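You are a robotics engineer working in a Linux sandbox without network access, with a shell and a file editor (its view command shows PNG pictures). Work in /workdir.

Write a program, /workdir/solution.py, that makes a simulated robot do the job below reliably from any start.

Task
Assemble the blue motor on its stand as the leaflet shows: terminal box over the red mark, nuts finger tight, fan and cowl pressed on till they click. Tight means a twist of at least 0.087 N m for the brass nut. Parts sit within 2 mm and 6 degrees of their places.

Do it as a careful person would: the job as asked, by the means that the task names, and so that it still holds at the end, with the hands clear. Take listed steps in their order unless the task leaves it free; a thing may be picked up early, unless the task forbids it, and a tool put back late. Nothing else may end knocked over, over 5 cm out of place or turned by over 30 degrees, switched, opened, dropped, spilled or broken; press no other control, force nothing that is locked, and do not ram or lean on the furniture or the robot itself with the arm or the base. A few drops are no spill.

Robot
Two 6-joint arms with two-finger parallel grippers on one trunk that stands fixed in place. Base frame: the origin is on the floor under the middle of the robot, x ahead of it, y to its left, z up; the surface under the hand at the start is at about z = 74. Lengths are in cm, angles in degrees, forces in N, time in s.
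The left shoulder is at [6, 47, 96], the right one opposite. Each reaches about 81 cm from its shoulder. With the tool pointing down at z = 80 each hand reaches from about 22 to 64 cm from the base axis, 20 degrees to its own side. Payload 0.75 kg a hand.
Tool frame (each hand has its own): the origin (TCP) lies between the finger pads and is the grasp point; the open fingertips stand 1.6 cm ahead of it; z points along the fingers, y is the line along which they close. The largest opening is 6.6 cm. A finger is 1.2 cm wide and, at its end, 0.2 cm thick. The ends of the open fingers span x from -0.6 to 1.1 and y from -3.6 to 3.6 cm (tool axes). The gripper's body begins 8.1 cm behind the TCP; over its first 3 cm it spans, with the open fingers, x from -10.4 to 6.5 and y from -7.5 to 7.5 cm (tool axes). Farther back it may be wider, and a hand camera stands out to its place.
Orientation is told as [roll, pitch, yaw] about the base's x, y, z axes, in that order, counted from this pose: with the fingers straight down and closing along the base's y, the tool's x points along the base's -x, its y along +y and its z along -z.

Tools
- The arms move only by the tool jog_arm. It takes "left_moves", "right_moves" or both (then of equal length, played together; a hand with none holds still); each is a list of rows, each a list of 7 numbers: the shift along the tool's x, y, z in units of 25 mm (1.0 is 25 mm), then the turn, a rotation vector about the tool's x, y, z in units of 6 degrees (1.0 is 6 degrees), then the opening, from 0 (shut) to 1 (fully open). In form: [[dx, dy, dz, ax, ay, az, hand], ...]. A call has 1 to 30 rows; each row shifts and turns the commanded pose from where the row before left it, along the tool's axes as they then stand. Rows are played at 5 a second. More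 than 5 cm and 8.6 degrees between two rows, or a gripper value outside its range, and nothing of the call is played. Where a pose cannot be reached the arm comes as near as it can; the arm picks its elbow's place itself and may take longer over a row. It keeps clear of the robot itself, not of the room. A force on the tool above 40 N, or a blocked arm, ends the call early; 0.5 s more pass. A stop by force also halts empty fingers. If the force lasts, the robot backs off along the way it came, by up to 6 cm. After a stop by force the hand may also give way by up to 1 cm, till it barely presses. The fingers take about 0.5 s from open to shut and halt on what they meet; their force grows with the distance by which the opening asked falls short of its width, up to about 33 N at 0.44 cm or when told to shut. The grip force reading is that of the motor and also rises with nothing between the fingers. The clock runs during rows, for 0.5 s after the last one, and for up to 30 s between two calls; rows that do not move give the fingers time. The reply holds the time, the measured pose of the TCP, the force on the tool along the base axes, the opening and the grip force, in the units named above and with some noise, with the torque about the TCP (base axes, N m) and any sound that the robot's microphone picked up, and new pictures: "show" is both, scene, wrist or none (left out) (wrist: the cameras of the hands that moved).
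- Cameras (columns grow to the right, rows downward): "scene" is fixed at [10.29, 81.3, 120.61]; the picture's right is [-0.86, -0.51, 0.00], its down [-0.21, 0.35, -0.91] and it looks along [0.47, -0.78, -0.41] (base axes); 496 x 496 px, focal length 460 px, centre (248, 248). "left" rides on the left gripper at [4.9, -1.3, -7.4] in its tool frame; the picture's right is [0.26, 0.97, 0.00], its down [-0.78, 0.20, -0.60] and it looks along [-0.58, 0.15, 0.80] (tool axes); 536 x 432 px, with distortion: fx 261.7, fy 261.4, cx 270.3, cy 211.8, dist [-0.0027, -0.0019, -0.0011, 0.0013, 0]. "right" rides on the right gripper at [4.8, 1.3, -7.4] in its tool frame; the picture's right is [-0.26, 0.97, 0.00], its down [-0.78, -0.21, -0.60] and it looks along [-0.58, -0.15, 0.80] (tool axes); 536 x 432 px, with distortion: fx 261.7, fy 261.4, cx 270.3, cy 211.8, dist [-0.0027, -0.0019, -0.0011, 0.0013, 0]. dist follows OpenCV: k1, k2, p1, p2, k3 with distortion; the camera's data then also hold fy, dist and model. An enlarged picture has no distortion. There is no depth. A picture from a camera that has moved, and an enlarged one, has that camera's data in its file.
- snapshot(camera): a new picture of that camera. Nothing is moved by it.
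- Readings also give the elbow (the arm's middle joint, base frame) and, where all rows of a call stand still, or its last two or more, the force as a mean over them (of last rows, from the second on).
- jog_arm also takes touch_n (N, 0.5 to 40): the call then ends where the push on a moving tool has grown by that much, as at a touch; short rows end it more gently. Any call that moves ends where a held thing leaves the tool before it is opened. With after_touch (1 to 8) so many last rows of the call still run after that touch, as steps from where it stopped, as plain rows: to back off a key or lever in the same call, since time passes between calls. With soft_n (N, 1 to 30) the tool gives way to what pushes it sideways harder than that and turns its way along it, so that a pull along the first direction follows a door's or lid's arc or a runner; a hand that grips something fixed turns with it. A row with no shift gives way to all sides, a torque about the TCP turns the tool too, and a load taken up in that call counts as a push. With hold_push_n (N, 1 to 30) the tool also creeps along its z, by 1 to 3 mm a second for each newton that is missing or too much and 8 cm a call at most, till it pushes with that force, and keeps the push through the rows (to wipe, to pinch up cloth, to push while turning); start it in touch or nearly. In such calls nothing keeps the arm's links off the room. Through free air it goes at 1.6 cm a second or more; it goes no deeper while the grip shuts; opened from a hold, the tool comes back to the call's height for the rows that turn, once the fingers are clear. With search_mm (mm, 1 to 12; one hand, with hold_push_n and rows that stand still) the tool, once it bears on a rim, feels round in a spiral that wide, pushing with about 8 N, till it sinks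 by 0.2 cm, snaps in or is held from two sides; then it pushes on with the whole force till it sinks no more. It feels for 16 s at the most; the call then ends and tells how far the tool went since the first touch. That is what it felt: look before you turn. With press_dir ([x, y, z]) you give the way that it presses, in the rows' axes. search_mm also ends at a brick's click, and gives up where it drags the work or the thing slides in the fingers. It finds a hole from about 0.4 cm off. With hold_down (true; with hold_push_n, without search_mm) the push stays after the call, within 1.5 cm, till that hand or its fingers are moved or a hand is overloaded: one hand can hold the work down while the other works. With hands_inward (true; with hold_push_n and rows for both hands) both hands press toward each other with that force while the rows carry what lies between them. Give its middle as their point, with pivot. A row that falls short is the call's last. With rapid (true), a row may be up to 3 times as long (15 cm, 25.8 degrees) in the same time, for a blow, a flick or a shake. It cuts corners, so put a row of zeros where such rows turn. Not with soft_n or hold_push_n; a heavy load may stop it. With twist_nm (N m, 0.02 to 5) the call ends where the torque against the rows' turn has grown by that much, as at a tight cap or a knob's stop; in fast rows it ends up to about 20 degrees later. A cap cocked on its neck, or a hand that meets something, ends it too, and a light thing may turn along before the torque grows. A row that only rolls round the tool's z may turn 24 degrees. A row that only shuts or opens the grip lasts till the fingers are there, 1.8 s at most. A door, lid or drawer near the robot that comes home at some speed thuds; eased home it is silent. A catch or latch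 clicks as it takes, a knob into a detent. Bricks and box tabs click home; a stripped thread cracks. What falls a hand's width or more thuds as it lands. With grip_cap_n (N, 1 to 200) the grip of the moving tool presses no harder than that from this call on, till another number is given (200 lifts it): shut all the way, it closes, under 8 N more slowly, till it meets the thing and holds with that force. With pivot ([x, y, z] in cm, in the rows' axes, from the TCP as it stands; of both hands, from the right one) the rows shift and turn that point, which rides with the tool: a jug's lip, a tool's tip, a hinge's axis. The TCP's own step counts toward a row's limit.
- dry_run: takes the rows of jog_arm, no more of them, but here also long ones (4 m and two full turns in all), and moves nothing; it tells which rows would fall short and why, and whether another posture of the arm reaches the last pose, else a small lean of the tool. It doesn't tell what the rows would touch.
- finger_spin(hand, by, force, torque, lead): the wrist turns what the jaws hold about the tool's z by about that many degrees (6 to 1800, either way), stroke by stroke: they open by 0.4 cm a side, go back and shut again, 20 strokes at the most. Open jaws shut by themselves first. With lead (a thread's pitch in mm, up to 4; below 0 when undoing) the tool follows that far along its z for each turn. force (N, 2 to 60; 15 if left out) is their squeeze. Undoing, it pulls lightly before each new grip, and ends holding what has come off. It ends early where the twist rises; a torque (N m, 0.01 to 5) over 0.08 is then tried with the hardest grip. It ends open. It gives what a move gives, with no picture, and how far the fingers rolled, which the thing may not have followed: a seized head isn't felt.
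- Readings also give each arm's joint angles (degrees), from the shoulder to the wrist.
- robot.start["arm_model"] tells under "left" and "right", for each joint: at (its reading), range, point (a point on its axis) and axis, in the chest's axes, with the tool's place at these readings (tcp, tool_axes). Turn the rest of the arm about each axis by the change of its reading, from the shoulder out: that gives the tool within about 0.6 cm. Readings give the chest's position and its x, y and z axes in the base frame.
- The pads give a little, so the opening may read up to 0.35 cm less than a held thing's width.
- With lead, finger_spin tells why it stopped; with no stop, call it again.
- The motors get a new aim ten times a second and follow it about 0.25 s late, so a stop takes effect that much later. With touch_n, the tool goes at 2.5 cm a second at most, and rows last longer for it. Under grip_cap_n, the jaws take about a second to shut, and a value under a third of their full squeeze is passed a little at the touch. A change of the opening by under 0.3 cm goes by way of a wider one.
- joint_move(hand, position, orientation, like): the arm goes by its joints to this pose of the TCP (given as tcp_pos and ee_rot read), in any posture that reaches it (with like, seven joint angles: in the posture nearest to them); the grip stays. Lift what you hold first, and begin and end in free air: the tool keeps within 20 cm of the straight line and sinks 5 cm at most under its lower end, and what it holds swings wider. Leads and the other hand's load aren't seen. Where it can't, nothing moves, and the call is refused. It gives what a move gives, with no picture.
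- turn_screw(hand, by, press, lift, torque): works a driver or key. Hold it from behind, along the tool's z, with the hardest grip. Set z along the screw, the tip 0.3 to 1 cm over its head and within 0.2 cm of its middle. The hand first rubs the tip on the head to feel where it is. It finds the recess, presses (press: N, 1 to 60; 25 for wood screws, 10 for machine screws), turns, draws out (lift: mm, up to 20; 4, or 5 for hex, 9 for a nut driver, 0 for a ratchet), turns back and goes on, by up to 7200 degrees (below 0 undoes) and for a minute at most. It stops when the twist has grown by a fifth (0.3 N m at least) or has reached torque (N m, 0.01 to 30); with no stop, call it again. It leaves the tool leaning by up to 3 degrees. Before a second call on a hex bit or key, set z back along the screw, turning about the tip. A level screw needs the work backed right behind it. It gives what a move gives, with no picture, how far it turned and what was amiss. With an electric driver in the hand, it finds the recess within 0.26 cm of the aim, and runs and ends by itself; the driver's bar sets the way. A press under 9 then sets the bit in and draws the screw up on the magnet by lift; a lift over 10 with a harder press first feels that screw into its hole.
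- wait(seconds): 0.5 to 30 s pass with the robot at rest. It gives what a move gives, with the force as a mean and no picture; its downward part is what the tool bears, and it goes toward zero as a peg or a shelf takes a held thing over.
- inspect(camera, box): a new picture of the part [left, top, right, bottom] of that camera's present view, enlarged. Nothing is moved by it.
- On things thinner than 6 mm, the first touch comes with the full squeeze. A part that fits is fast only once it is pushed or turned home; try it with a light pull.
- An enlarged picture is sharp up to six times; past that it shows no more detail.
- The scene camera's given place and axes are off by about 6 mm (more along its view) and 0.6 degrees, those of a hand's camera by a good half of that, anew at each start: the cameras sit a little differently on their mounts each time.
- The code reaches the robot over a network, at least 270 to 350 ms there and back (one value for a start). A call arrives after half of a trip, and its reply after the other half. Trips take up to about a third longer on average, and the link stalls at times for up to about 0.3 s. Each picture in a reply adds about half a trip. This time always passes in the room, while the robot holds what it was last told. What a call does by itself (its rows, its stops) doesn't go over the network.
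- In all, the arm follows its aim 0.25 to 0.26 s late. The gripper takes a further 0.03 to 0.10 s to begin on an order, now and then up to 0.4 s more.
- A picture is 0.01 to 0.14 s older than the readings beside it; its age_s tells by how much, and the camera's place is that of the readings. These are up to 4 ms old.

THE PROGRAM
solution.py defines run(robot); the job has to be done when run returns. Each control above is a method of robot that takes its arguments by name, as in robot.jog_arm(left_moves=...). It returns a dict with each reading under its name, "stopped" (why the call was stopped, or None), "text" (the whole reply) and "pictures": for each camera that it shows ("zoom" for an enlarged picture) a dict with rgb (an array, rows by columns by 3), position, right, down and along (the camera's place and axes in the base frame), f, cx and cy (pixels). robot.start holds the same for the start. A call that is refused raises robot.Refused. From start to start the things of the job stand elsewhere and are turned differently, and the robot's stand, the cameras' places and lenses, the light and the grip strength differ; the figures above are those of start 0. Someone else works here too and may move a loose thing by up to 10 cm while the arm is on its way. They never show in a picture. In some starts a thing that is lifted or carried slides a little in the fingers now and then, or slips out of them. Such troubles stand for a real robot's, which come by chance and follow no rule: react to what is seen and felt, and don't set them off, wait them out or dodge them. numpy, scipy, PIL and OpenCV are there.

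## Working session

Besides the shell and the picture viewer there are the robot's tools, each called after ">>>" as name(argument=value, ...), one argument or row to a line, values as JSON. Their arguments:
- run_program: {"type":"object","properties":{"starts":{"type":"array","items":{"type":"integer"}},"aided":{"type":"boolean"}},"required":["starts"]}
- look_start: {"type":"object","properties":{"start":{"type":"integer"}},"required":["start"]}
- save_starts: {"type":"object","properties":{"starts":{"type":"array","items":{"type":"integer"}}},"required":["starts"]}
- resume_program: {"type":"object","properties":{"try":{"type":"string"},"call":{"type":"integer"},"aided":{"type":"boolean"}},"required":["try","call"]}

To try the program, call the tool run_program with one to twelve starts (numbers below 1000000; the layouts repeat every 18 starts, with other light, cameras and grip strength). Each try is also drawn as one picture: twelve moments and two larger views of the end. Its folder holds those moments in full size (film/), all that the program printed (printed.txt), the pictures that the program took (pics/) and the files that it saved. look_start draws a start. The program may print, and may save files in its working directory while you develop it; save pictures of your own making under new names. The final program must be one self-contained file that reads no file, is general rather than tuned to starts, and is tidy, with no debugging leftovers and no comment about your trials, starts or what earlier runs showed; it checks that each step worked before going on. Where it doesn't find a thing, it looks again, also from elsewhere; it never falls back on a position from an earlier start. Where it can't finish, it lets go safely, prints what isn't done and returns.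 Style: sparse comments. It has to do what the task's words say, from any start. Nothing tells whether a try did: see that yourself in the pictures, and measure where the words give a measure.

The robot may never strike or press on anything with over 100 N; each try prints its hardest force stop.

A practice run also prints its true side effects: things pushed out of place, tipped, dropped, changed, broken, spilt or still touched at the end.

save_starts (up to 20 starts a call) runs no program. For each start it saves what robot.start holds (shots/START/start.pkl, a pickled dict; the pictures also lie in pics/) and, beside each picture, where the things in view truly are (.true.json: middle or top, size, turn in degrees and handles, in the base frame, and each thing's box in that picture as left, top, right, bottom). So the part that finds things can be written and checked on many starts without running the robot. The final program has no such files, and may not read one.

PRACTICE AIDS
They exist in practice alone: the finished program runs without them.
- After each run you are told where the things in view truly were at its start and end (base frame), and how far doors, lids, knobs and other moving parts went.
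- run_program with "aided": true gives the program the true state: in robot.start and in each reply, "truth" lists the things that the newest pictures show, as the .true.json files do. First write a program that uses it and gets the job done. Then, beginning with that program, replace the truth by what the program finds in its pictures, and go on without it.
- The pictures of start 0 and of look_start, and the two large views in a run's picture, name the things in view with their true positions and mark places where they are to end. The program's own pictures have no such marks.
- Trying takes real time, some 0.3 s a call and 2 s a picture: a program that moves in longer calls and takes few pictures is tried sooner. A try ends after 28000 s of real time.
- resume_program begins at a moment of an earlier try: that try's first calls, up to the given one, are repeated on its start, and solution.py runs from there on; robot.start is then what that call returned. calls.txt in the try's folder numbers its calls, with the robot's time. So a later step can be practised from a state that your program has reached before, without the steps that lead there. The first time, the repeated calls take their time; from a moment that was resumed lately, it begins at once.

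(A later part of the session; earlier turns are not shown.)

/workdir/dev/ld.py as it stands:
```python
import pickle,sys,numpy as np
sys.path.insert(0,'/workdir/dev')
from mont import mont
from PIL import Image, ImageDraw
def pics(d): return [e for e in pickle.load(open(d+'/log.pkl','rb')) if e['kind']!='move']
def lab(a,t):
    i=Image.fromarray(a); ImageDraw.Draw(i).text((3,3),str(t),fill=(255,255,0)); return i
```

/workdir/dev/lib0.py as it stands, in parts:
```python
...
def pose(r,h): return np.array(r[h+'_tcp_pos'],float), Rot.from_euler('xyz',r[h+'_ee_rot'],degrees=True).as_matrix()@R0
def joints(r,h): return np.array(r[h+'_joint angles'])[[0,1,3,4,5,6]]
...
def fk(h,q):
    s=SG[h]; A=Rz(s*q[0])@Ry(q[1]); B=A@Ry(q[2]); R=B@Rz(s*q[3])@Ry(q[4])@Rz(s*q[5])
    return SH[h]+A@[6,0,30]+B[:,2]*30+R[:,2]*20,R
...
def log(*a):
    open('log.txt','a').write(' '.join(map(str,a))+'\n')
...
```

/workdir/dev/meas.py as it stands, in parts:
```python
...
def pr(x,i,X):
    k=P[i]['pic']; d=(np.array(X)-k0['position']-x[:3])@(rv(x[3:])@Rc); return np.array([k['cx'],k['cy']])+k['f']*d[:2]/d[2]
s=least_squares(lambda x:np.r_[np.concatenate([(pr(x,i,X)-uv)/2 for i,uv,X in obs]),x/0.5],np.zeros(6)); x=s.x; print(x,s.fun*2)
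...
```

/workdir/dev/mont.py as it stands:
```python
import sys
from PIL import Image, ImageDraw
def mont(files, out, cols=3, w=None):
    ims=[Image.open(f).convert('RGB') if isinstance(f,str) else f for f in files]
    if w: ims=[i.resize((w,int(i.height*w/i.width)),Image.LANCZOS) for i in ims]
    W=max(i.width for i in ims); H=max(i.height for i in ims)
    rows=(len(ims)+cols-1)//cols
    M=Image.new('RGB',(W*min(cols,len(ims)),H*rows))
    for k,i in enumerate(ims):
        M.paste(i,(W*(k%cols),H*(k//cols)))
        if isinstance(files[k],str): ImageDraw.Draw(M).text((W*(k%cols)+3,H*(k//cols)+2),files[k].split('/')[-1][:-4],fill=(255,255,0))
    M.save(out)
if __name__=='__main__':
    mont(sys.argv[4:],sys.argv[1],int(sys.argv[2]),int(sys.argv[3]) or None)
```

```bash
mkdir -p /workdir/src; cd /workdir; cat > src/a_geom.py <<'EOF'
"""Assembles the induction motor on its stand. Lengths are in cm, angles in degrees."""
import math

import cv2
import numpy as np
from scipy.spatial.transform import Rotation

BENCH = 74.0
UP = np.array([0.0, 0.0, 1.0])


# ---------------------------------------------------------------- frames

def norm(v):
    return float(np.linalg.norm(v))


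def unit(v):
    v = np.asarray(v, float)
    return v / (np.linalg.norm(v, axis=-1, keepdims=True) + 1e-12)


def wrap(angle, period=360.0):
    return (angle + period / 2) % period - period / 2


def heading(v):
    return math.degrees(math.atan2(v[1], v[0]))


def angle_between(a, b):
    return math.degrees(math.acos(np.clip(unit(a) @ unit(b), -1, 1)))


def rot(vector):
    return cv2.Rodrigues(np.radians(np.asarray(vector, float)))[0]


def rotvec(R):
    return np.degrees(Rotation.from_matrix(R[:3, :3]).as_rotvec())


def rot_y(a):
    c, s = math.cos(math.radians(a)), math.sin(math.radians(a))
    return np.array([[c, 0, s], [0, 1, 0], [-s, 0, c]])


def rot_z(a):
    c, s = math.cos(math.radians(a)), math.sin(math.radians(a))
    return np.array([[c, -s, 0], [s, c, 0], [0, 0, 1]])


def swing(a, b):
    """The least rotation that takes direction a to direction b."""
    return rot(unit(np.cross(a, b)) * angle_between(a, b))


def frame(p=(0, 0, 0), R=None):
    T = np.eye(4)
    T[:3, 3] = p
    if R is not None:
        T[:3, :3] = R
    return T


def inv(T):
    return frame(-T[:3, :3].T @ T[:3, 3], T[:3, :3].T)


def carry(T, points):
    return np.asarray(points, float) @ T[:3, :3].T + T[:3, 3]


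def shifted(T, d):
    return frame(T[:3, 3] + d, T[:3, :3])


def nudged(T, d):
    """T shifted by d[:3] and turned by d[3:] about its own origin, along the outer axes."""
    return frame(T[:3, 3] + d[:3], rot(d[3:]) @ T[:3, :3])


def gap_to(A, B):
    """The nudge that takes A to B."""
    return np.r_[B[:3, 3] - A[:3, 3], rotvec(B[:3, :3] @ A[:3, :3].T)]


# ---------------------------------------------------------------- shapes

class Shape:
    """Turned solids and convex prisms along the local z axis, with their edges."""

    def __init__(self, spacing):
        self.spacing = spacing
        self.creases = np.zeros((0, 11))
        self.flanks = np.zeros((0, 7))
        self.skins = np.zeros((0, 6))
        self.hulls = []
        self.labels = []

    def _crease(self, points, tangents, outward, weight, label):
        n = len(points)
        self.labels.append(label)
        rows = np.c_[points, np.broadcast_to(tangents, (n, 3)), np.broadcast_to(outward, (n, 3)),
                     np.full(n, weight), np.full(n, len(self.labels) - 1)]
        self.creases = np.r_[self.creases, rows]

    def turned(self, profile, at=(0, 0), weight=1.0):
        """The profile runs up the outside and down the inside: (radius, z[, edge weight])."""
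        pts = np.array([p[:2] for p in profile], float)
        along = unit(np.diff(pts, axis=0))
        normals = np.c_[along[:, 1], -along[:, 0]]
        for i, (r, z) in enumerate(pts):
            w = weight * (profile[i][2] if len(profile[i]) > 2 else 1)
            if r > 0 and w > 0:
                a = np.linspace(0, 2 * np.pi, max(14, int(2 * np.pi * r / self.spacing)), endpoint=False)
                out = np.c_[np.cos(a), np.sin(a), 0 * a]
                nr, nz = unit(normals[max(i - 1, 0)] + normals[min(i, len(normals) - 1)])
                self._crease(out * r + [*at, z], np.cross(UP, out), out * nr + UP * nz, w, ('ring', r, z))
        for (r0, z0), (r1, z1) in zip(pts, pts[1:]):
            self.skins = np.r_[self.skins, [[*at, r0, z0, r1, z1]]]
            n = int((z1 - z0) / self.spacing)
            if n > 0 and weight > 0:
                self.labels.append(('flank', r0, z0))
                rows = [[*at, r0 + (r1 - r0) * t, z0 + (z1 - z0) * t, (r1 - r0) / (z1 - z0), weight,
                         len(self.labels) - 1] for t in (np.arange(n) + 0.5) / n]
                self.flanks = np.r_[self.flanks, rows]
        return self

    def line(self, a, b, outward=UP, weight=1.0):
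        a, b = np.array(a, float), np.array(b, float)
        n = max(2, int(norm(b - a) / self.spacing))
        t = (np.arange(n)[:, None] + 0.8) / (n + 0.6)
        side = unit(np.array(outward) * [1, 1, 0])
        self._crease(a + (b - a) * t, unit(b - a), unit(outward), weight,
                     ('line', round(a @ side, 3), (a[2] + b[2]) / 2))
        return self

    def prism(self, corners, z0, z1, weights=(1, 1, 1)):
        """Corners run anticlockwise; the weights are those of the bottom, upright and top edges."""
        c = np.c_[np.array(corners, float), np.zeros(len(corners))]
        after = np.roll(c, -1, axis=0)
        out = unit(np.cross(after - c, UP))
        self.hulls.append(np.r_[np.c_[out, (out * c).sum(1)], [[0, 0, 1, z1], [0, 0, -1, -z0]]])
        for i, (a, b) in enumerate(zip(c, after)):
            edges = ((a + UP * z0, b + UP * z0, out[i] - 0.01 * UP), (a + UP * z0, a + UP * z1, out[i] + out[i - 1]),
                     (a + UP * z1, b + UP * z1, out[i] + UP))
            for edge, w in zip(edges, weights):
                if w > 0:
                    self.line(*edge, w)
        return self

    def box(self, x0, x1, y0, y1, z0, z1, weights=(1, 1, 1)):
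        return self.prism([(x0, y0), (x1, y0), (x1, y1), (x0, y1)], z0, z1, weights)

    def outline(self, eye):
        """Edge samples that the eye sees, as rows: point, tangent, outward direction, weight, edge number."""
        rows = [self.creases]
        f = self.flanks
        towards = eye[:2] - f[:, :2]
        cos = (f[:, 2] + f[:, 4] * (eye[2] - f[:, 3])) / (np.linalg.norm(towards, axis=1) + 1e-9)
        keep = np.abs(cos) < 0.9
        f, towards, cos = f[keep], towards[keep], cos[keep]
        for side in (-1, 1):
            a = np.arctan2(towards[:, 1], towards[:, 0]) + side * np.arccos(cos)
            out = np.c_[np.cos(a), np.sin(a), 0 * a]
            rows.append(np.c_[f[:, [0, 1, 3]] + out * f[:, 2:3], unit(out * f[:, 4:5] + UP), out, f[:, 5:7]])
        rows = np.concatenate(rows)
        return rows[~self.hides(rows[:, :3] + 0.02 * rows[:, 6:9] + 0.003 * UP, eye)]

    def hides(self, points, eye):
        """Which points have this shape between them and the eye."""
        d = eye - points
        d[np.abs(d) < 1e-7] = 1e-7
        x, y, r0, z0, r1, z1 = self.skins.T
        px, py, pz = points[:, 0:1] - x, points[:, 1:2] - y, points[:, 2:3] - z0
        dx, dy, dz = d[:, 0:1], d[:, 1:2], d[:, 2:3]
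        flat = np.abs(z1 - z0) < 1e-6
        t = -pz / dz
        r = np.hypot(px + t * dx, py + t * dy)
        hit = flat & (t > 0) & (t < 1) & ((r - r0) * (r - r1) < 0)
        slope = (r1 - r0) / np.where(flat, 1, z1 - z0)
        radius, rate = r0 + slope * pz, slope * dz
        a = dx * dx + dy * dy - rate * rate + 1e-12
        b = px * dx + py * dy - radius * rate
        square = b * b - a * (px * px + py * py - radius * radius)
        root = np.sqrt(np.maximum(square, 0))
        for t in ((-b - root) / a, (-b + root) / a):
            z = pz + t * dz
            hit |= (square > 0) & (t > 0) & (t < 1) & (z * (z - z1 + z0) < 0)
        hidden = hit.any(1)
        for planes in self.hulls:
            rate = d @ planes[:, :3].T + 1e-12
            t = (planes[:, 3] - points @ planes[:, :3].T) / rate
            hidden |= np.where(rate < 0, t, 0).max(1, initial=0) < np.where(rate > 0, t, 1).min(1, initial=1)
        return hidden
EOF
cat > src/b_parts.py <<'EOF'


ROD_PITCH = 3.68
RODS = [(ROD_PITCH * x, ROD_PITCH * y) for x, y in ((1, 1), (-1, -1), (1, -1), (-1, 1))]


def stand_shape():
    """Origin in the middle of the base plate's top; x points to the red mark."""
    s = Shape(0.3).box(-7, 7, -7, 7, -3.9, -0.7, (0.2, 0.3, 0.5)).box(-5.5, 5.5, -5.5, 5.5, -0.7, -0.3, (0, 0, 0.3))
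    s.box(-4.7, 4.7, -4.7, 4.7, -0.3, 0, (0, 0, 1)).box(3.85, 4.7, -1.3, 1.3, 0, 0.01, (0, 0, 1))
    s.turned([(3.6, 0), (3.6, 0.3), (3.35, 0.3), (3.35, 0)], weight=0.5)
    s.turned([(1.7, 0), (1.7, 0.9), (1.4, 0.9), (1.32, 0.8), (1.32, -0.2), (0.6, -0.2), (0.6, -0.7, 0)])
    for x, y in RODS:
        s.turned([(0.29, 0), (0.29, 7.9, 0), (0.22, 8.0), (0, 8.0)], (x, y))
        s.turned([(0.35, -0.7, 0), (0.35, -0.62), (0, -0.62)], (6.2 * np.sign(x), 6.2 * np.sign(y)))
    return s
EOF
cat > src/c_vision.py <<'EOF'


# ---------------------------------------------------------------- pictures

class View:
    """One picture, with the best known pose of its camera."""

    def __init__(self, picture):
        self.f, self.centre = picture['f'], np.array([picture['cx'], picture['cy']])
        self.rgb = np.ascontiguousarray(picture['rgb'])
        if 'dist' in picture:
            ideal = np.array([[self.f, 0, self.centre[0]], [0, self.f, self.centre[1]], [0, 0, 1]])
            lens = ideal.copy()
            lens[1, 1] = picture['fy']
            maps = cv2.initUndistortRectifyMap(lens, np.array(picture['dist'], float), None, ideal,
                                               self.rgb.shape[1::-1], cv2.CV_32FC1)
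            self.rgb = cv2.remap(self.rgb, *maps, cv2.INTER_CUBIC, borderMode=cv2.BORDER_REPLICATE)
        u, _, vt = np.linalg.svd(np.array([picture['right'], picture['down'], picture['along']], float).T)
        self.read = frame(picture['position'], u @ vt)
        self.pose = self.read
        self.size = np.array(self.rgb.shape[1::-1])
        self.free = np.ones(self.rgb.shape[:2], np.uint8)
        tone = cv2.GaussianBlur(np.log(self.rgb.astype(np.float32) + 30), (0, 0), 0.9)
        self.gx = cv2.Sobel(tone, cv2.CV_32F, 1, 0, scale=0.125)
        self.gy = cv2.Sobel(tone, cv2.CV_32F, 0, 1, scale=0.125)
        self.grain = max(0.005, float(np.median(np.sqrt((self.gx[::3, ::3] ** 2 + self.gy[::3, ::3] ** 2).sum(2)))))

    def pixels(self, local):
        return self.centre + self.f * local[..., :2] / np.maximum(local[..., 2:], 0.3)

    def project(self, points):
        return self.pixels(carry(inv(self.pose), points))

    def shows(self, uv, margin=3):
        inside = ((uv > margin) & (uv < self.size - 1 - margin)).all(-1)
        at = np.clip(np.rint(uv).astype(int), 0, self.size - 1)
        return inside & (self.free[at[..., 1], at[..., 0]] > 0)

    def normals(self, local, tangents):
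        t = tangents[:, :2] - local[:, :2] / local[:, 2:] * tangents[:, 2:]
        return unit(np.c_[-t[:, 1], t[:, 0]])

    def edges_across(self, uv, normals, reach):
        """Places and strengths of the edges met along each normal."""
        steps = np.arange(-reach - 1, reach + 2)
        at = (uv[:, None] + normals[:, None] * steps[:, None]).astype(np.float32)
        gx, gy = (cv2.remap(g, at, None, cv2.INTER_LINEAR) for g in (self.gx, self.gy))
        nx, ny = normals[:, 0, None, None], normals[:, 1, None, None]
        across = np.sqrt(((gx * nx + gy * ny) ** 2).sum(2))
        along = np.sqrt(((gy * nx - gx * ny) ** 2).sum(2))[:, 1:-1]
        before, here, after = across[:, :-2], across[:, 1:-1], across[:, 2:]
        peak = (here >= before) & (here > after) & (here > 2 * along) & (here > 1.8 * self.grain)
        peak &= cv2.remap(self.free, at, None, cv2.INTER_NEAREST)[:, 1:-1] > 0
        offset = steps[1:-1] + peak * 0.5 * (before - after) / (before - 2 * here + after - 1e-9)
        return offset, peak * here ** 2 / (here ** 2 + (5 * self.grain) ** 2)
EOF
cat > dev/eng.py <<'EOF'
import glob
for _f in sorted(glob.glob('/workdir/src/*.py')): exec(compile(open(_f).read(),_f,'exec'))
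from ld import *
np.set_printoptions(precision=2,suppress=True,linewidth=160)
def overlay(v,items,scale=1):
    im=cv2.resize(v.rgb,None,fx=scale,fy=scale,interpolation=cv2.INTER_CUBIC)
    for sh,T in items:
        r=sh.outline(carry(inv(T),v.pose[:3,3])); uv=v.project(carry(T,r[:,:3]))
        for (a,b),ok in zip((uv+.5)*scale-.5,v.shows(uv)):
            if ok: im[int(round(b)),int(round(a))]=(0,255,0)
    return im
def dark(v):
    g=cv2.GaussianBlur(v.rgb,(0,0),1.5).max(2)
    m=cv2.morphologyEx((g<45).astype(np.uint8),cv2.MORPH_OPEN,np.ones((9,9),np.uint8))
    n,l=cv2.connectedComponents(m); b=set(l[-1])|set(l[:,0])|set(l[:,-1]); b.discard(0)
    v.free=1-cv2.dilate(np.isin(l,list(b)).astype(np.uint8),np.ones((9,9),np.uint8))
def field(v,s):
    a=(v.gx**2-v.gy**2).sum(2); b=2*(v.gx*v.gy).sum(2); e=(v.gx**2+v.gy**2).sum(2)+(4*v.grain)**2
    return cv2.GaussianBlur(np.dstack([a/e,b/e])*v.free[...,None],(0,0),s)
def samples(v,sh,T):
    M=inv(v.pose)@T; r=sh.outline(inv(M)[:3,3]); X=carry(M,r[:,:3]); uv=v.pixels(X); n=v.normals(X,r[:,3:6]@M[:3,:3].T); k=v.shows(uv)
    return r[k],X[k],uv[k],n[k],M
def coarse(v,sh,T,rad=60,s=3):
    r,X,uv,n,M=samples(v,sh,T); F=cv2.copyMakeBorder(field(v,s),rad,rad,rad,rad,cv2.BORDER_CONSTANT); acc=np.zeros((2*rad+1,2*rad+1))
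    for (a,b),(nx,ny),w in zip(np.rint(uv).astype(int),n,r[:,9]): acc+=F[b:b+2*rad+1,a:a+2*rad+1]@np.array([nx*nx-ny*ny,2*nx*ny],np.float32)*w
    j,i=np.unravel_index(acc.argmax(),acc.shape); d=np.array([i-rad,j-rad,0])*X[:,2].mean()/v.f
    v.pose=shifted(v.pose,-v.pose[:3,:3]@d)
def lin(v,sh,T,sig):
    r,X,uv,n,M=samples(v,sh,T); off,st=v.edges_across(uv,n,int(2.5*sig)+2)
    w=st*np.exp(-.5*(off/sig)**2); tot=w.sum(1); res=(w*off).sum(1)/(tot+1e-9); wt=tot/(tot+.25)*r[:,9]
    g=np.c_[n,-(n*X[:,:2]).sum(1)/X[:,2]]*v.f/X[:,2:]; g=g@M[:3,:3]
    return r,g,np.c_[g,np.radians(np.cross(r[:,:3],g))],res,wt
def camfit(v,sh,T,sigs=(6,6,5,4,4,3,3,2,2,2,1.5,1.5,1,1,1),prior=(1,1,1,.3,.3,.3)):
    for sig in sigs:
        r,g,J,res,wt=lin(v,sh,T,sig); d=np.linalg.solve(J.T@(J*wt[:,None])+np.diag(prior)*sig**2*3,J.T@(wt*res))
        v.pose=T@inv(nudged(np.eye(4),d))@inv(T)@v.pose
    return wt.sum()/r[:,9].sum()
def dims(vs,sh,T,sig=1.5,fix=()):
    labs=sorted(set(sh.labels)); idx=np.array([labs.index(l) for l in sh.labels]); n=2*len(labs); H=np.zeros((n,n)); b=np.zeros(n); seen=np.zeros(len(labs)); got=seen.copy()
    for v in vs:
        r,g,J,res,wt=lin(v,sh,T,sig); k=idx[r[:,10].astype(int)]; A=np.zeros((len(r),n)); o=unit(r[:,6:9]*[1,1,0]); ring=np.array([labs[i][0]=='ring' for i in k]); o[ring]=np.cross(r[ring,3:6],UP)
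        A[np.arange(len(r)),2*k]=(g*o).sum(1); A[np.arange(len(r)),2*k+1]=g[:,2]
        H+=A.T@(A*wt[:,None]); b+=A.T@(wt*res); np.add.at(seen,k,r[:,9]); np.add.at(got,k,wt)
    C=np.linalg.inv(H+np.eye(n)*300); d=C@b
    for i,l in enumerate(labs):
        if seen[i]>5: print('%s(%.2f,%.2f)->(%.3f,%.3f) %.2f'%(l[0][0],l[1],l[2],l[1]+d[2*i],l[2]+d[2*i+1],got[i]/seen[i]),end=' | ')
    print()
def vote(vs,T,at,rr,zz,step=0.01,hide=None):
    """edge energy of circles (r,z) round a vertical axis, over all views"""
    R,Z=np.meshgrid(np.arange(*rr,step),np.arange(zz[1],zz[0],-step)); acc=np.zeros(R.shape)
    for v in vs:
        M=inv(v.pose)@T; F=field(v,0.3)
        for a in np.linspace(0,2*np.pi,48,endpoint=False):
            c,s=np.cos(a),np.sin(a); X=carry(M,np.dstack([at[0]+R*c,at[1]+R*s,Z])); uv=v.pixels(X).astype(np.float32)
            n=v.normals(X.reshape(-1,3)[[R.size//2+R.shape[1]//2]],(M[:3,:3]@[-s,c,0])[None])[0]
            acc+=np.maximum(cv2.remap(F,uv,None,cv2.INTER_LINEAR)@[n[0]**2-n[1]**2,2*n[0]*n[1]],0)**2
    return R,Z,acc
EOF
cat > dev/t1.py <<'EOF'
from eng import *
import meas
from lib0 import pose,joints
P=meas.P
sh=stand_shape(); T=frame([49.8,12.7,77.9],rot_z(180))
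vs=[];ims=[]
for i in [9]+list(range(41,62,2)):
    v=View(P[i]['pic']); dark(v)
    if i==9: v.pose=frame(meas.C,meas.R)
    p0=v.pose; best=None
    for w in [(0,0,0),(3,0,0),(-3,0,0),(0,3,0),(0,-3,0),(0,0,3),(0,0,-3)]:
        v.pose=nudged(T,np.r_[0,0,0,w])@inv(T)@p0
        coarse(v,sh,T); s=camfit(v,sh,T)
        if best is None or s>best[0]: best=(s,v.pose)
    v.pose=best[1]; vs.append(v); ims.append(lab(overlay(v,[(sh,T)]),i))
    if i>9:
        p,R=pose(P[i]['r'],P[i]['cam']); tool=frame(p,R); true=v.pose@inv(v.read)@tool
        print(i,P[i]['cam'],round(best[0],2),gap_to(tool,true),gap_to(np.eye(4),inv(tool)@true),joints(P[i]['r'],P[i]['cam']))
    else: print(best[0],gap_to(T,p0@inv(v.pose)@T))
dims(vs,sh,T)
pickle.dump([v.pose for v in vs],open('/tmp/standposes.pkl','wb'))
mont([ims[k] for k in (0,1,5)],'/tmp/a.png',3)
EOF
cd dev; time python3 t1.py
```

```text
[-0.73  0.05 -0.2   0.21  0.35  0.25] [ 0.71 -0.98 -0.05  1.63  1.37 -1.01  0.43  2.94 -0.99 -0.01 -0.94 -0.31 -0.43 -2.16 -2.93  0.21 -0.8   0.85  1.39  1.01]
0.5938273970135198 [-0.52  0.63  0.49  0.13  0.23 -0.06]
41 right 0.62 [ 0.47 -0.12 -0.35 -1.8  -1.81  0.66] [-0.05 -0.44  0.4   2.14  0.34 -1.51] [54.9 47.6 41.3 -0.8 70.6  2.1]
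43 right 0.6 [ 0.44 -0.09 -0.35 -1.82 -1.79  0.98] [-0.04 -0.41  0.4   1.92  0.38 -1.91] [54.9 39.9 59.9 -1.1 56.7  2.3]
45 right 0.62 [ 0.64 -0.22 -0.35 -2.08 -1.85  0.53] [-0.52 -0.38  0.41  1.86 -1.37 -1.65] [58.4 50.  37.3 -2.4 67.7 56. ]
47 right 0.62 [ 0.26 -0.12 -0.37 -1.7  -1.54  0.65] [ 0.23 -0.18  0.37  1.18  1.55 -1.37] [ 50.8  50.1  37.    0.9  73.2 -42.2]
49 left 0.65 [ 0.12 -0.35  0.14 -2.11  1.14  3.4 ] [-0.31 -0.19 -0.14  2.38 -0.41 -3.39] [39.8 35.  62.3 -0.1 83.1  1.3]
51 left 0.59 [ 0.1  -0.12  0.04 -2.64  1.41  4.05] [-0.16 -0.03  0.03  1.04 -0.51 -4.9 ] [ 41.4   5.  112.9  -2.4  38.2   4.5]
53 left 0.63 [ 0.11 -0.27  0.1  -2.4   1.13  3.26] [-0.25  0.15 -0.1   0.78 -2.53 -3.27] [ 35.2  37.9  57.   -0.3  85.  -63.3]
55 left 0.65 [ 0.14 -0.33  0.15 -1.82  1.2   3.07] [-0.01 -0.36 -0.15  1.25  1.8  -3.06] [43.  44.6 44.9 -0.2 90.7 64.5]
57 left 0.63 [ 0.16 -0.25  0.12 -1.92  1.34  2.97] [ 0.18 -0.24 -0.1  -0.58  2.   -3.15] [ 42.6  48.   38.3  -0.5  89.  113.9]
59 left 0.65 [ 0.2  -0.35  0.14 -1.85  1.09  3.  ] [-0.35 -0.16 -0.19  2.52 -0.27 -2.68] [39.8 47.9 40.4  0.  99.6  1.7]
61 left 0.66 [ 0.16 -0.22  0.1  -2.4   1.25  2.85] [ 0.03  0.27 -0.1  -1.38 -2.32 -2.85] [  34.1   50.7   33.7   -0.2   95.6 -114.4]
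f(0.29,0.00)->(0.275,0.000) 0.68 | f(1.70,0.00)->(1.701,-0.000) 0.72 | f(3.60,0.00)->(3.587,0.000) 0.72 | l(-3.85,0.01)->(-3.891,0.024) 0.76 | l(1.30,0.01)->(1.391,0.018) 0.63 | l(4.70,0.00)->(4.691,-0.024) 0.73 | l(4.70,0.01)->(4.722,0.031) 0.77 | l(5.50,-0.30)->(5.524,-0.235) 0.58 | l(7.00,-3.90)->(6.986,-3.997) 0.68 | l(7.00,-0.70)->(6.982,-0.709) 0.59 | l(9.90,-2.30)->(9.853,-2.300) 0.68 | r(0.22,8.00)->(0.214,8.034) 0.48 | r(0.29,0.00)->(0.267,0.028) 0.70 | r(0.35,-0.62)->(0.364,-0.629) 0.69 | r(1.32,0.80)->(1.348,0.812) 0.71 | r(1.40,0.90)->(1.374,0.858) 0.68 | r(1.70,0.00)->(1.717,0.009) 0.73 | r(1.70,0.90)->(1.711,0.868) 0.64 | r(3.35,0.00)->(3.352,-0.007) 0.76 | r(3.35,0.30)->(3.344,0.302) 0.69 | r(3.60,0.00)->(3.605,0.036) 0.73 | r(3.60,0.30)->(3.592,0.246) 0.67 | 
real	0m12.753s
user	0m12.666s
sys	0m0.424s
```

View /tmp/a.png

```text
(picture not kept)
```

```bash
cd /workdir
cat > src/b_parts.py <<'EOF'


# ---------------------------------------------------------------- the parts

DECK = 78.0
RODS = [(3.677 * x, 3.677 * y) for x, y in ((1, 1), (-1, -1), (1, -1), (-1, 1))]


def stand_shape():
    """Origin in the middle of the base plate's top; x points to the red mark."""
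    s = Shape(0.3).box(-7, 7, -7, 7, -4.0, -0.7, (0.2, 0.3, 0.5)).box(-5.52, 5.52, -5.52, 5.52, -0.7, -0.22, (0, 0, 0.3))
    s.box(-4.7, 4.7, -4.7, 4.7, -0.3, -0.02, (0, 0, 1)).box(3.9, 4.72, -1.4, 1.4, 0, 0.02, (0, 0, 1))
    s.turned([(3.6, 0), (3.6, 0.25), (3.52, 0.3, 0), (3.35, 0.3), (3.35, 0)], weight=0.5)
    s.turned([(1.71, 0), (1.71, 0.87), (1.4, 0.87), (1.33, 0.8), (1.33, 0, 0)])
    for x, y in RODS:
        s.turned([(0.275, 0), (0.275, 7.95, 0), (0.21, 8.03), (0, 8.03)], (x, y))
        s.turned([(0.36, -0.7, 0), (0.36, -0.63), (0, -0.63)], (6.2 * np.sign(x), 6.2 * np.sign(y)))
    return s


def stator_shape():
    """x points to the terminal box, y to the capacitor's cup."""
    s = Shape(0.25).turned([(4.0, 0, 0.3), (4.0, 6.6), (3.63, 6.6), (3.63, 4.6, 0), (3.25, 4.6, 0), (3.25, 5.5, 0),
                            (3.0, 5.8, 0), (2.4, 5.8, 0), (2.15, 5.4, 0), (2.15, 1.0, 0)])
    for at in RODS:
        for z in (0, 5.8):
            s.turned([(0.76, z, 0.5), (0.76, z + 0.8), (0.45, z + 0.8, 0.5), (0.36, z + 0.71), (0.36, z, 0)], at, 1.5)
    s.turned([(1.5, 1.0, 0.5), (1.5, 3.4), (1.3, 3.4), (1.3, 1.2, 0), (0, 1.2)], (0, CUP))
    return s.box(4.0, 6.2, -2.1, 2.1, 1.4, 5.4, (0.2, 0.3, 0.5))


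def shield_shape():
    s = Shape(0.25).turned([(3.6, 0, 0), (3.6, 0.3, 0), (4.2, 0.3, 0.5), (4.2, 0.8), (3.88, 0.8, 0.3), (3.88, 1.1, 0.3),
                            (3.6, 1.15, 0.3), (3.6, 0.8, 0.3), (1.8, 0.8), (1.8, 2.1), (0.57, 2.1, 2), (0.57, 1.0, 0)])
    for at in RODS:
        s.turned([(0.76, 0.3, 0.5), (0.76, 0.8), (0.48, 0.8, 0.5), (0.36, 0.68), (0.36, 0.3, 0)], at, 1.5)
    return s


def cowl_shape():
    slots = [(r, 3.1, 0.4) for r in (3.4, 3.05, 2.8, 2.45, 2.2, 1.85)]
    return Shape(0.25).turned([(4.2, 0), (4.2, 3.1), *slots, (1.45, 3.1), (1.45, 4.1), (0, 4.1)])


def fan_shape():
    return Shape(0.15).turned([(3.4, 0, 0.5), (3.4, 0.15), (0.9, 0.15, 0), (0.9, 2.1, 1.5), (0.5, 2.1), (0.42, 2.0),
                               (0.42, 0, 0)])


def rotor_shape():
    return Shape(0.15).turned([(0, 0), (0.5, 0), (0.5, 4.6), (1.6, 4.6), (2.0, 5.1), (2.0, 8.0), (1.6, 8.4), (0.7, 8.4),
                               (0.7, 9.6), (0.5, 9.6), (0.5, 11.7), (0.4, 11.7), (0.4, 13.5), (0, 13.5)])


def capacitor_shape():
    return Shape(0.15).turned([(0, 0), (1.25, 0), (1.25, 3.6), (1.25, 4.4), (1.25, 5.05), (1.05, 5.2), (0, 5.2)])


def bearing_shape():
    return Shape(0.1).turned([(0.5, 0), (1.3, 0), (1.3, 0.8), (1.08, 0.8), (0.7, 0.8), (0.5, 0.8), (0.5, 0, 0)])


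def spacer_shape():
    return Shape(0.1).turned([(0.75, 0, 0), (1.25, 0), (1.25, 0.4), (0.8, 0.4), (0.75, 0, 0)])


def washer_shape():
    return Shape(0.06).turned([(0.35, 0, 0), (0.7, 0), (0.7, 0.2), (0.35, 0.2), (0.35, 0, 0)])


def nut_shape():
    """The flats face x."""
    corners = [rot_z(30 + 60 * i)[:2, 0] * 0.693 for i in range(6)]
    return Shape(0.07).prism(corners, 0, 1.1, (0.7, 0.7, 1)).turned([(0.4, 1.1, 0), (0.31, 1.1), (0, 1.1)])


CUP = 5.85
EOF
cat > dev/t2.py <<'EOF'
from eng import *
import meas
from lib0 import pose,joints,fk,ik
P=meas.P
def ikk(h,T,q):
    for _ in range(3):
        J=np.array([gap_to(frame(*fk(h,q)),frame(*fk(h,q+e*.01)))*100 for e in np.eye(6)]).T; q=q+np.linalg.solve(J.T@J+np.eye(6)*1e-4,J.T@gap_to(frame(*fk(h,q)),T))
    return q
st=pickle.load(open('/workdir/shots/2/start.pkl','rb'))
MT={h:inv(frame(*pose(st,h)))@View(st['pictures'][h]).read for h in ('left','right')}
def Q(i): h=P[i]['cam']; return ikk(h,View(P[i]['pic']).read@inv(MT[h]),joints(P[i]['r'],h))
def cam(h,q,x): return frame(*fk(h,q+x[:6]))@nudged(MT[h],x[6:])
if __name__=='__main__':
  from scipy.optimize import least_squares
  sh=stand_shape(); T=frame([49.8,12.7,77.9],rot_z(180)); ids=list(range(41,62,2)); poses=pickle.load(open('/tmp/standposes.pkl','rb')); vs=[]
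  for i,p in zip([9]+ids,poses):
    v=View(P[i]['pic']); dark(v); v.pose=p; camfit(v,sh,T,(2,2,1.5,1.5,1,1,1),np.ones(6)*.01); vs.append(v)
  dims(vs,sh,T)
  qs=[Q(i) for i in ids]
  def res(x):
    S=frame(x[24:27],rot_z(x[27])); out=[]
    for i,q,v in zip(ids,qs,vs[1:]):
        h=P[i]['cam']; out.append(gap_to(S,cam(h,q,x[:12] if h=='left' else x[12:24])@inv(v.pose)@T))
    return np.array(out)
  pr=np.array([.5,.5,.5,3,1,3,.3,.3,.3,.4,.4,.4]*2)
  x=least_squares(lambda x:np.r_[(res(x)/[.05,.05,.05,.15,.15,.15]).ravel(),x[:24]/pr,(x[26]-78)*30],np.r_[np.zeros(24),49.8,12.7,78,180]).x
  print(x[:12],x[12:24],x[24:],res(x),sep='\n'); pickle.dump((x,frame(x[24:27],rot_z(x[27]))@inv(T)@vs[0].pose),open('/tmp/kin.pkl','wb'))
EOF
cat > dev/t3.py <<'EOF'
from t2 import *
x,scene=pickle.load(open('/tmp/kin.pkl','rb'))
J={'stator':([54.2,-5.7,74],116,[5,11,13,15,17,19]),'cowl':([56.1,-22.9,74],0,[8,21,23,25]),'capacitor':([32.6,-9.1,74],0,[27,29,31,33]),'shield':([34.8,6.3,74],174,[6,35,37,39,63,65]),'rotor':([61.2,18.2,74],0,[0,67,69,41]),'fan':([54.5,41.7,74],0,[7,71,73,75]),
'spacer':([38.6,44.7,75.7],0,[1,87,89]),'bearing':([37.9,38.7,75],0,[2,91,93]),'washer':([42.5,45.7,75.9],0,[3,95]),'nut':([34.5,46.2,75],-94,[4,77,79,81])}
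ims=[]
for n in sys.argv[1:]:
    p,yaw,ids=J[n]; sh=globals()[n+'_shape'](); T=frame(p,rot_z(yaw)); vs=[]; sc=[]
    for i in ids:
        v=View(P[i]['pic']); h=P[i]['cam']
        if n not in('stator','rotor'): dark(v)
        v.pose=p0=frame(meas.C,meas.R) if h=='scene' else cam(h,Q(i),x[:12] if h=='left' else x[12:24])
        coarse(v,sh,T,50,2); big=n in('stator','shield','cowl') and h!='scene'
        s=camfit(v,sh,T,prior=(1,1,1,.3,.3,.3) if big else (20,20,20,1e4,1e4,1e4) if h=='scene' else (3,3,3,1e3,1e3,1e3)); vs.append(v); sc.append(round(s,2))
    print(n,np.array(sc)); dims(vs,sh,T,2)
    for v in vs[:2]: ims.append(lab(overlay(v,[(sh,T)]),n))
mont(ims,'/tmp/a.png',4 if len(ims)>6 else 3)
EOF
cd dev; python3 t2.py | tail -n +2;  python3 t3.py stator cowl shield | tail -n +2
```

```text
f(0.28,0.00)->(0.273,0.000) 0.69 | f(1.71,0.00)->(1.705,-0.000) 0.72 | l(-3.90,0.02)->(-3.899,0.033) 0.78 | l(1.40,0.02)->(1.394,0.021) 0.78 | l(4.70,-0.02)->(4.690,-0.030) 0.73 | l(4.72,0.02)->(4.733,0.037) 0.77 | l(5.52,-0.22)->(5.526,-0.233) 0.60 | l(7.00,-4.00)->(6.989,-4.030) 0.72 | l(7.00,-0.70)->(6.985,-0.715) 0.59 | l(9.90,-2.35)->(9.860,-2.350) 0.68 | r(0.21,8.03)->(0.210,8.054) 0.48 | r(0.28,0.00)->(0.266,0.026) 0.72 | r(0.36,-0.63)->(0.366,-0.635) 0.70 | r(1.33,0.80)->(1.352,0.812) 0.72 | r(1.40,0.87)->(1.373,0.841) 0.69 | r(1.71,0.00)->(1.721,0.011) 0.73 | r(1.71,0.87)->(1.712,0.861) 0.64 | r(3.35,0.00)->(3.353,-0.011) 0.76 | r(3.35,0.30)->(3.345,0.300) 0.69 | r(3.60,0.00)->(3.604,0.035) 0.73 | r(3.60,0.25)->(3.592,0.206) 0.69 | 
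[-0.55 -0.16  0.16  2.4  -0.33  2.2  -0.   -0.02 -0.14 -0.01 -0.14 -0.04]
[ 0.39  0.13  0.13 -2.17  0.54 -0.09 -0.22  0.16  0.06  0.3  -0.24 -0.04]
[ 49.52  12.7   78.   179.7 ]
[[ 0.02 -0.01  0.   -0.03  0.02 -0.03]
 [-0.03  0.01  0.01  0.03 -0.    0.05]
 [-0.01 -0.01  0.03  0.01  0.06 -0.  ]
 [ 0.03 -0.   -0.04  0.05  0.04  0.03]
 [-0.01  0.01 -0.02 -0.05 -0.04 -0.  ]
 [-0.   -0.02  0.02 -0.01  0.1  -0.05]
 [ 0.   -0.01  0.01  0.02 -0.03  0.03]
 [ 0.01  0.01 -0.02 -0.02  0.03 -0.02]
 [-0.   -0.01  0.01  0.01  0.11 -0.05]
 [-0.01  0.01 -0.02 -0.02 -0.12  0.02]
 [ 0.    0.01  0.02  0.08  0.    0.04]]
stator [0.42 0.57 0.55 0.51 0.45 0.59]
f(0.76,0.00)->(0.744,0.000) 0.63 | f(0.76,5.80)->(0.741,5.800) 0.58 | f(1.50,1.00)->(1.499,1.000) 0.73 | f(3.25,4.60)->(3.175,4.600) 0.39 | f(4.00,0.00)->(4.009,0.000) 0.56 | l(-4.00,5.40)->(-3.977,5.469) 0.50 | l(-1.34,3.40)->(-1.348,3.400) 0.60 | l(2.10,1.40)->(2.085,1.370) 0.23 | l(2.10,5.40)->(2.036,5.360) 0.34 | l(5.87,3.40)->(5.796,3.400) 0.16 | l(6.20,1.40)->(6.132,1.377) 0.14 | l(6.20,5.40)->(6.145,5.388) 0.38 | r(0.36,0.71)->(0.378,0.752) 0.58 | r(0.36,6.51)->(0.367,6.532) 0.73 | r(0.45,0.80)->(0.421,0.822) 0.64 | r(0.45,6.60)->(0.420,6.605) 0.65 | r(0.76,0.00)->(0.752,0.035) 0.63 | r(0.76,0.80)->(0.741,0.868) 0.50 | r(0.76,5.80)->(0.741,5.672) 0.47 | r(0.76,6.60)->(0.737,6.591) 0.60 | r(1.30,3.40)->(1.311,3.421) 0.78 | r(1.50,1.00)->(1.490,1.055) 0.53 | r(1.50,3.40)->(1.484,3.438) 0.73 | r(3.63,6.60)->(3.654,6.553) 0.73 | r(4.00,0.00)->(4.016,0.023) 0.40 | r(4.00,6.60)->(4.010,6.593) 0.64 | 
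cowl [0.57 0.53 0.54 0.52]
f(1.45,3.10)->(1.471,3.100) 0.68 | f(4.20,0.00)->(4.196,0.000) 0.71 | r(1.45,3.10)->(1.487,3.093) 0.70 | r(1.45,4.10)->(1.476,4.165) 0.53 | r(1.85,3.10)->(1.819,3.102) 0.54 | r(2.20,3.10)->(2.146,3.106) 0.48 | r(2.45,3.10)->(2.455,3.101) 0.62 | r(2.80,3.10)->(2.787,3.101) 0.63 | r(3.05,3.10)->(3.101,3.105) 0.57 | r(3.40,3.10)->(3.426,3.094) 0.63 | r(4.20,0.00)->(4.202,0.079) 0.66 | r(4.20,3.10)->(4.198,3.093) 0.78 | 
shield [0.49 0.58 0.58 0.47 0.56 0.59]
f(0.76,0.30)->(0.715,0.300) 0.56 | f(1.80,0.80)->(1.799,0.800) 0.77 | f(3.88,0.80)->(3.879,0.800) 0.74 | f(4.20,0.30)->(4.215,0.300) 0.73 | r(0.36,0.68)->(0.363,0.711) 0.79 | r(0.48,0.80)->(0.435,0.815) 0.65 | r(0.57,2.10)->(0.580,2.004) 0.56 | r(0.76,0.30)->(0.720,0.238) 0.49 | r(0.76,0.80)->(0.722,0.777) 0.66 | r(1.80,0.80)->(1.796,0.808) 0.76 | r(1.80,2.10)->(1.777,2.055) 0.65 | r(3.60,0.80)->(3.614,0.816) 0.77 | r(3.60,1.15)->(3.613,1.155) 0.76 | r(3.88,0.80)->(3.864,0.823) 0.73 | r(3.88,1.10)->(3.883,1.080) 0.79 | r(4.20,0.30)->(4.194,0.211) 0.68 | r(4.20,0.80)->(4.213,0.775) 0.73 | 
```

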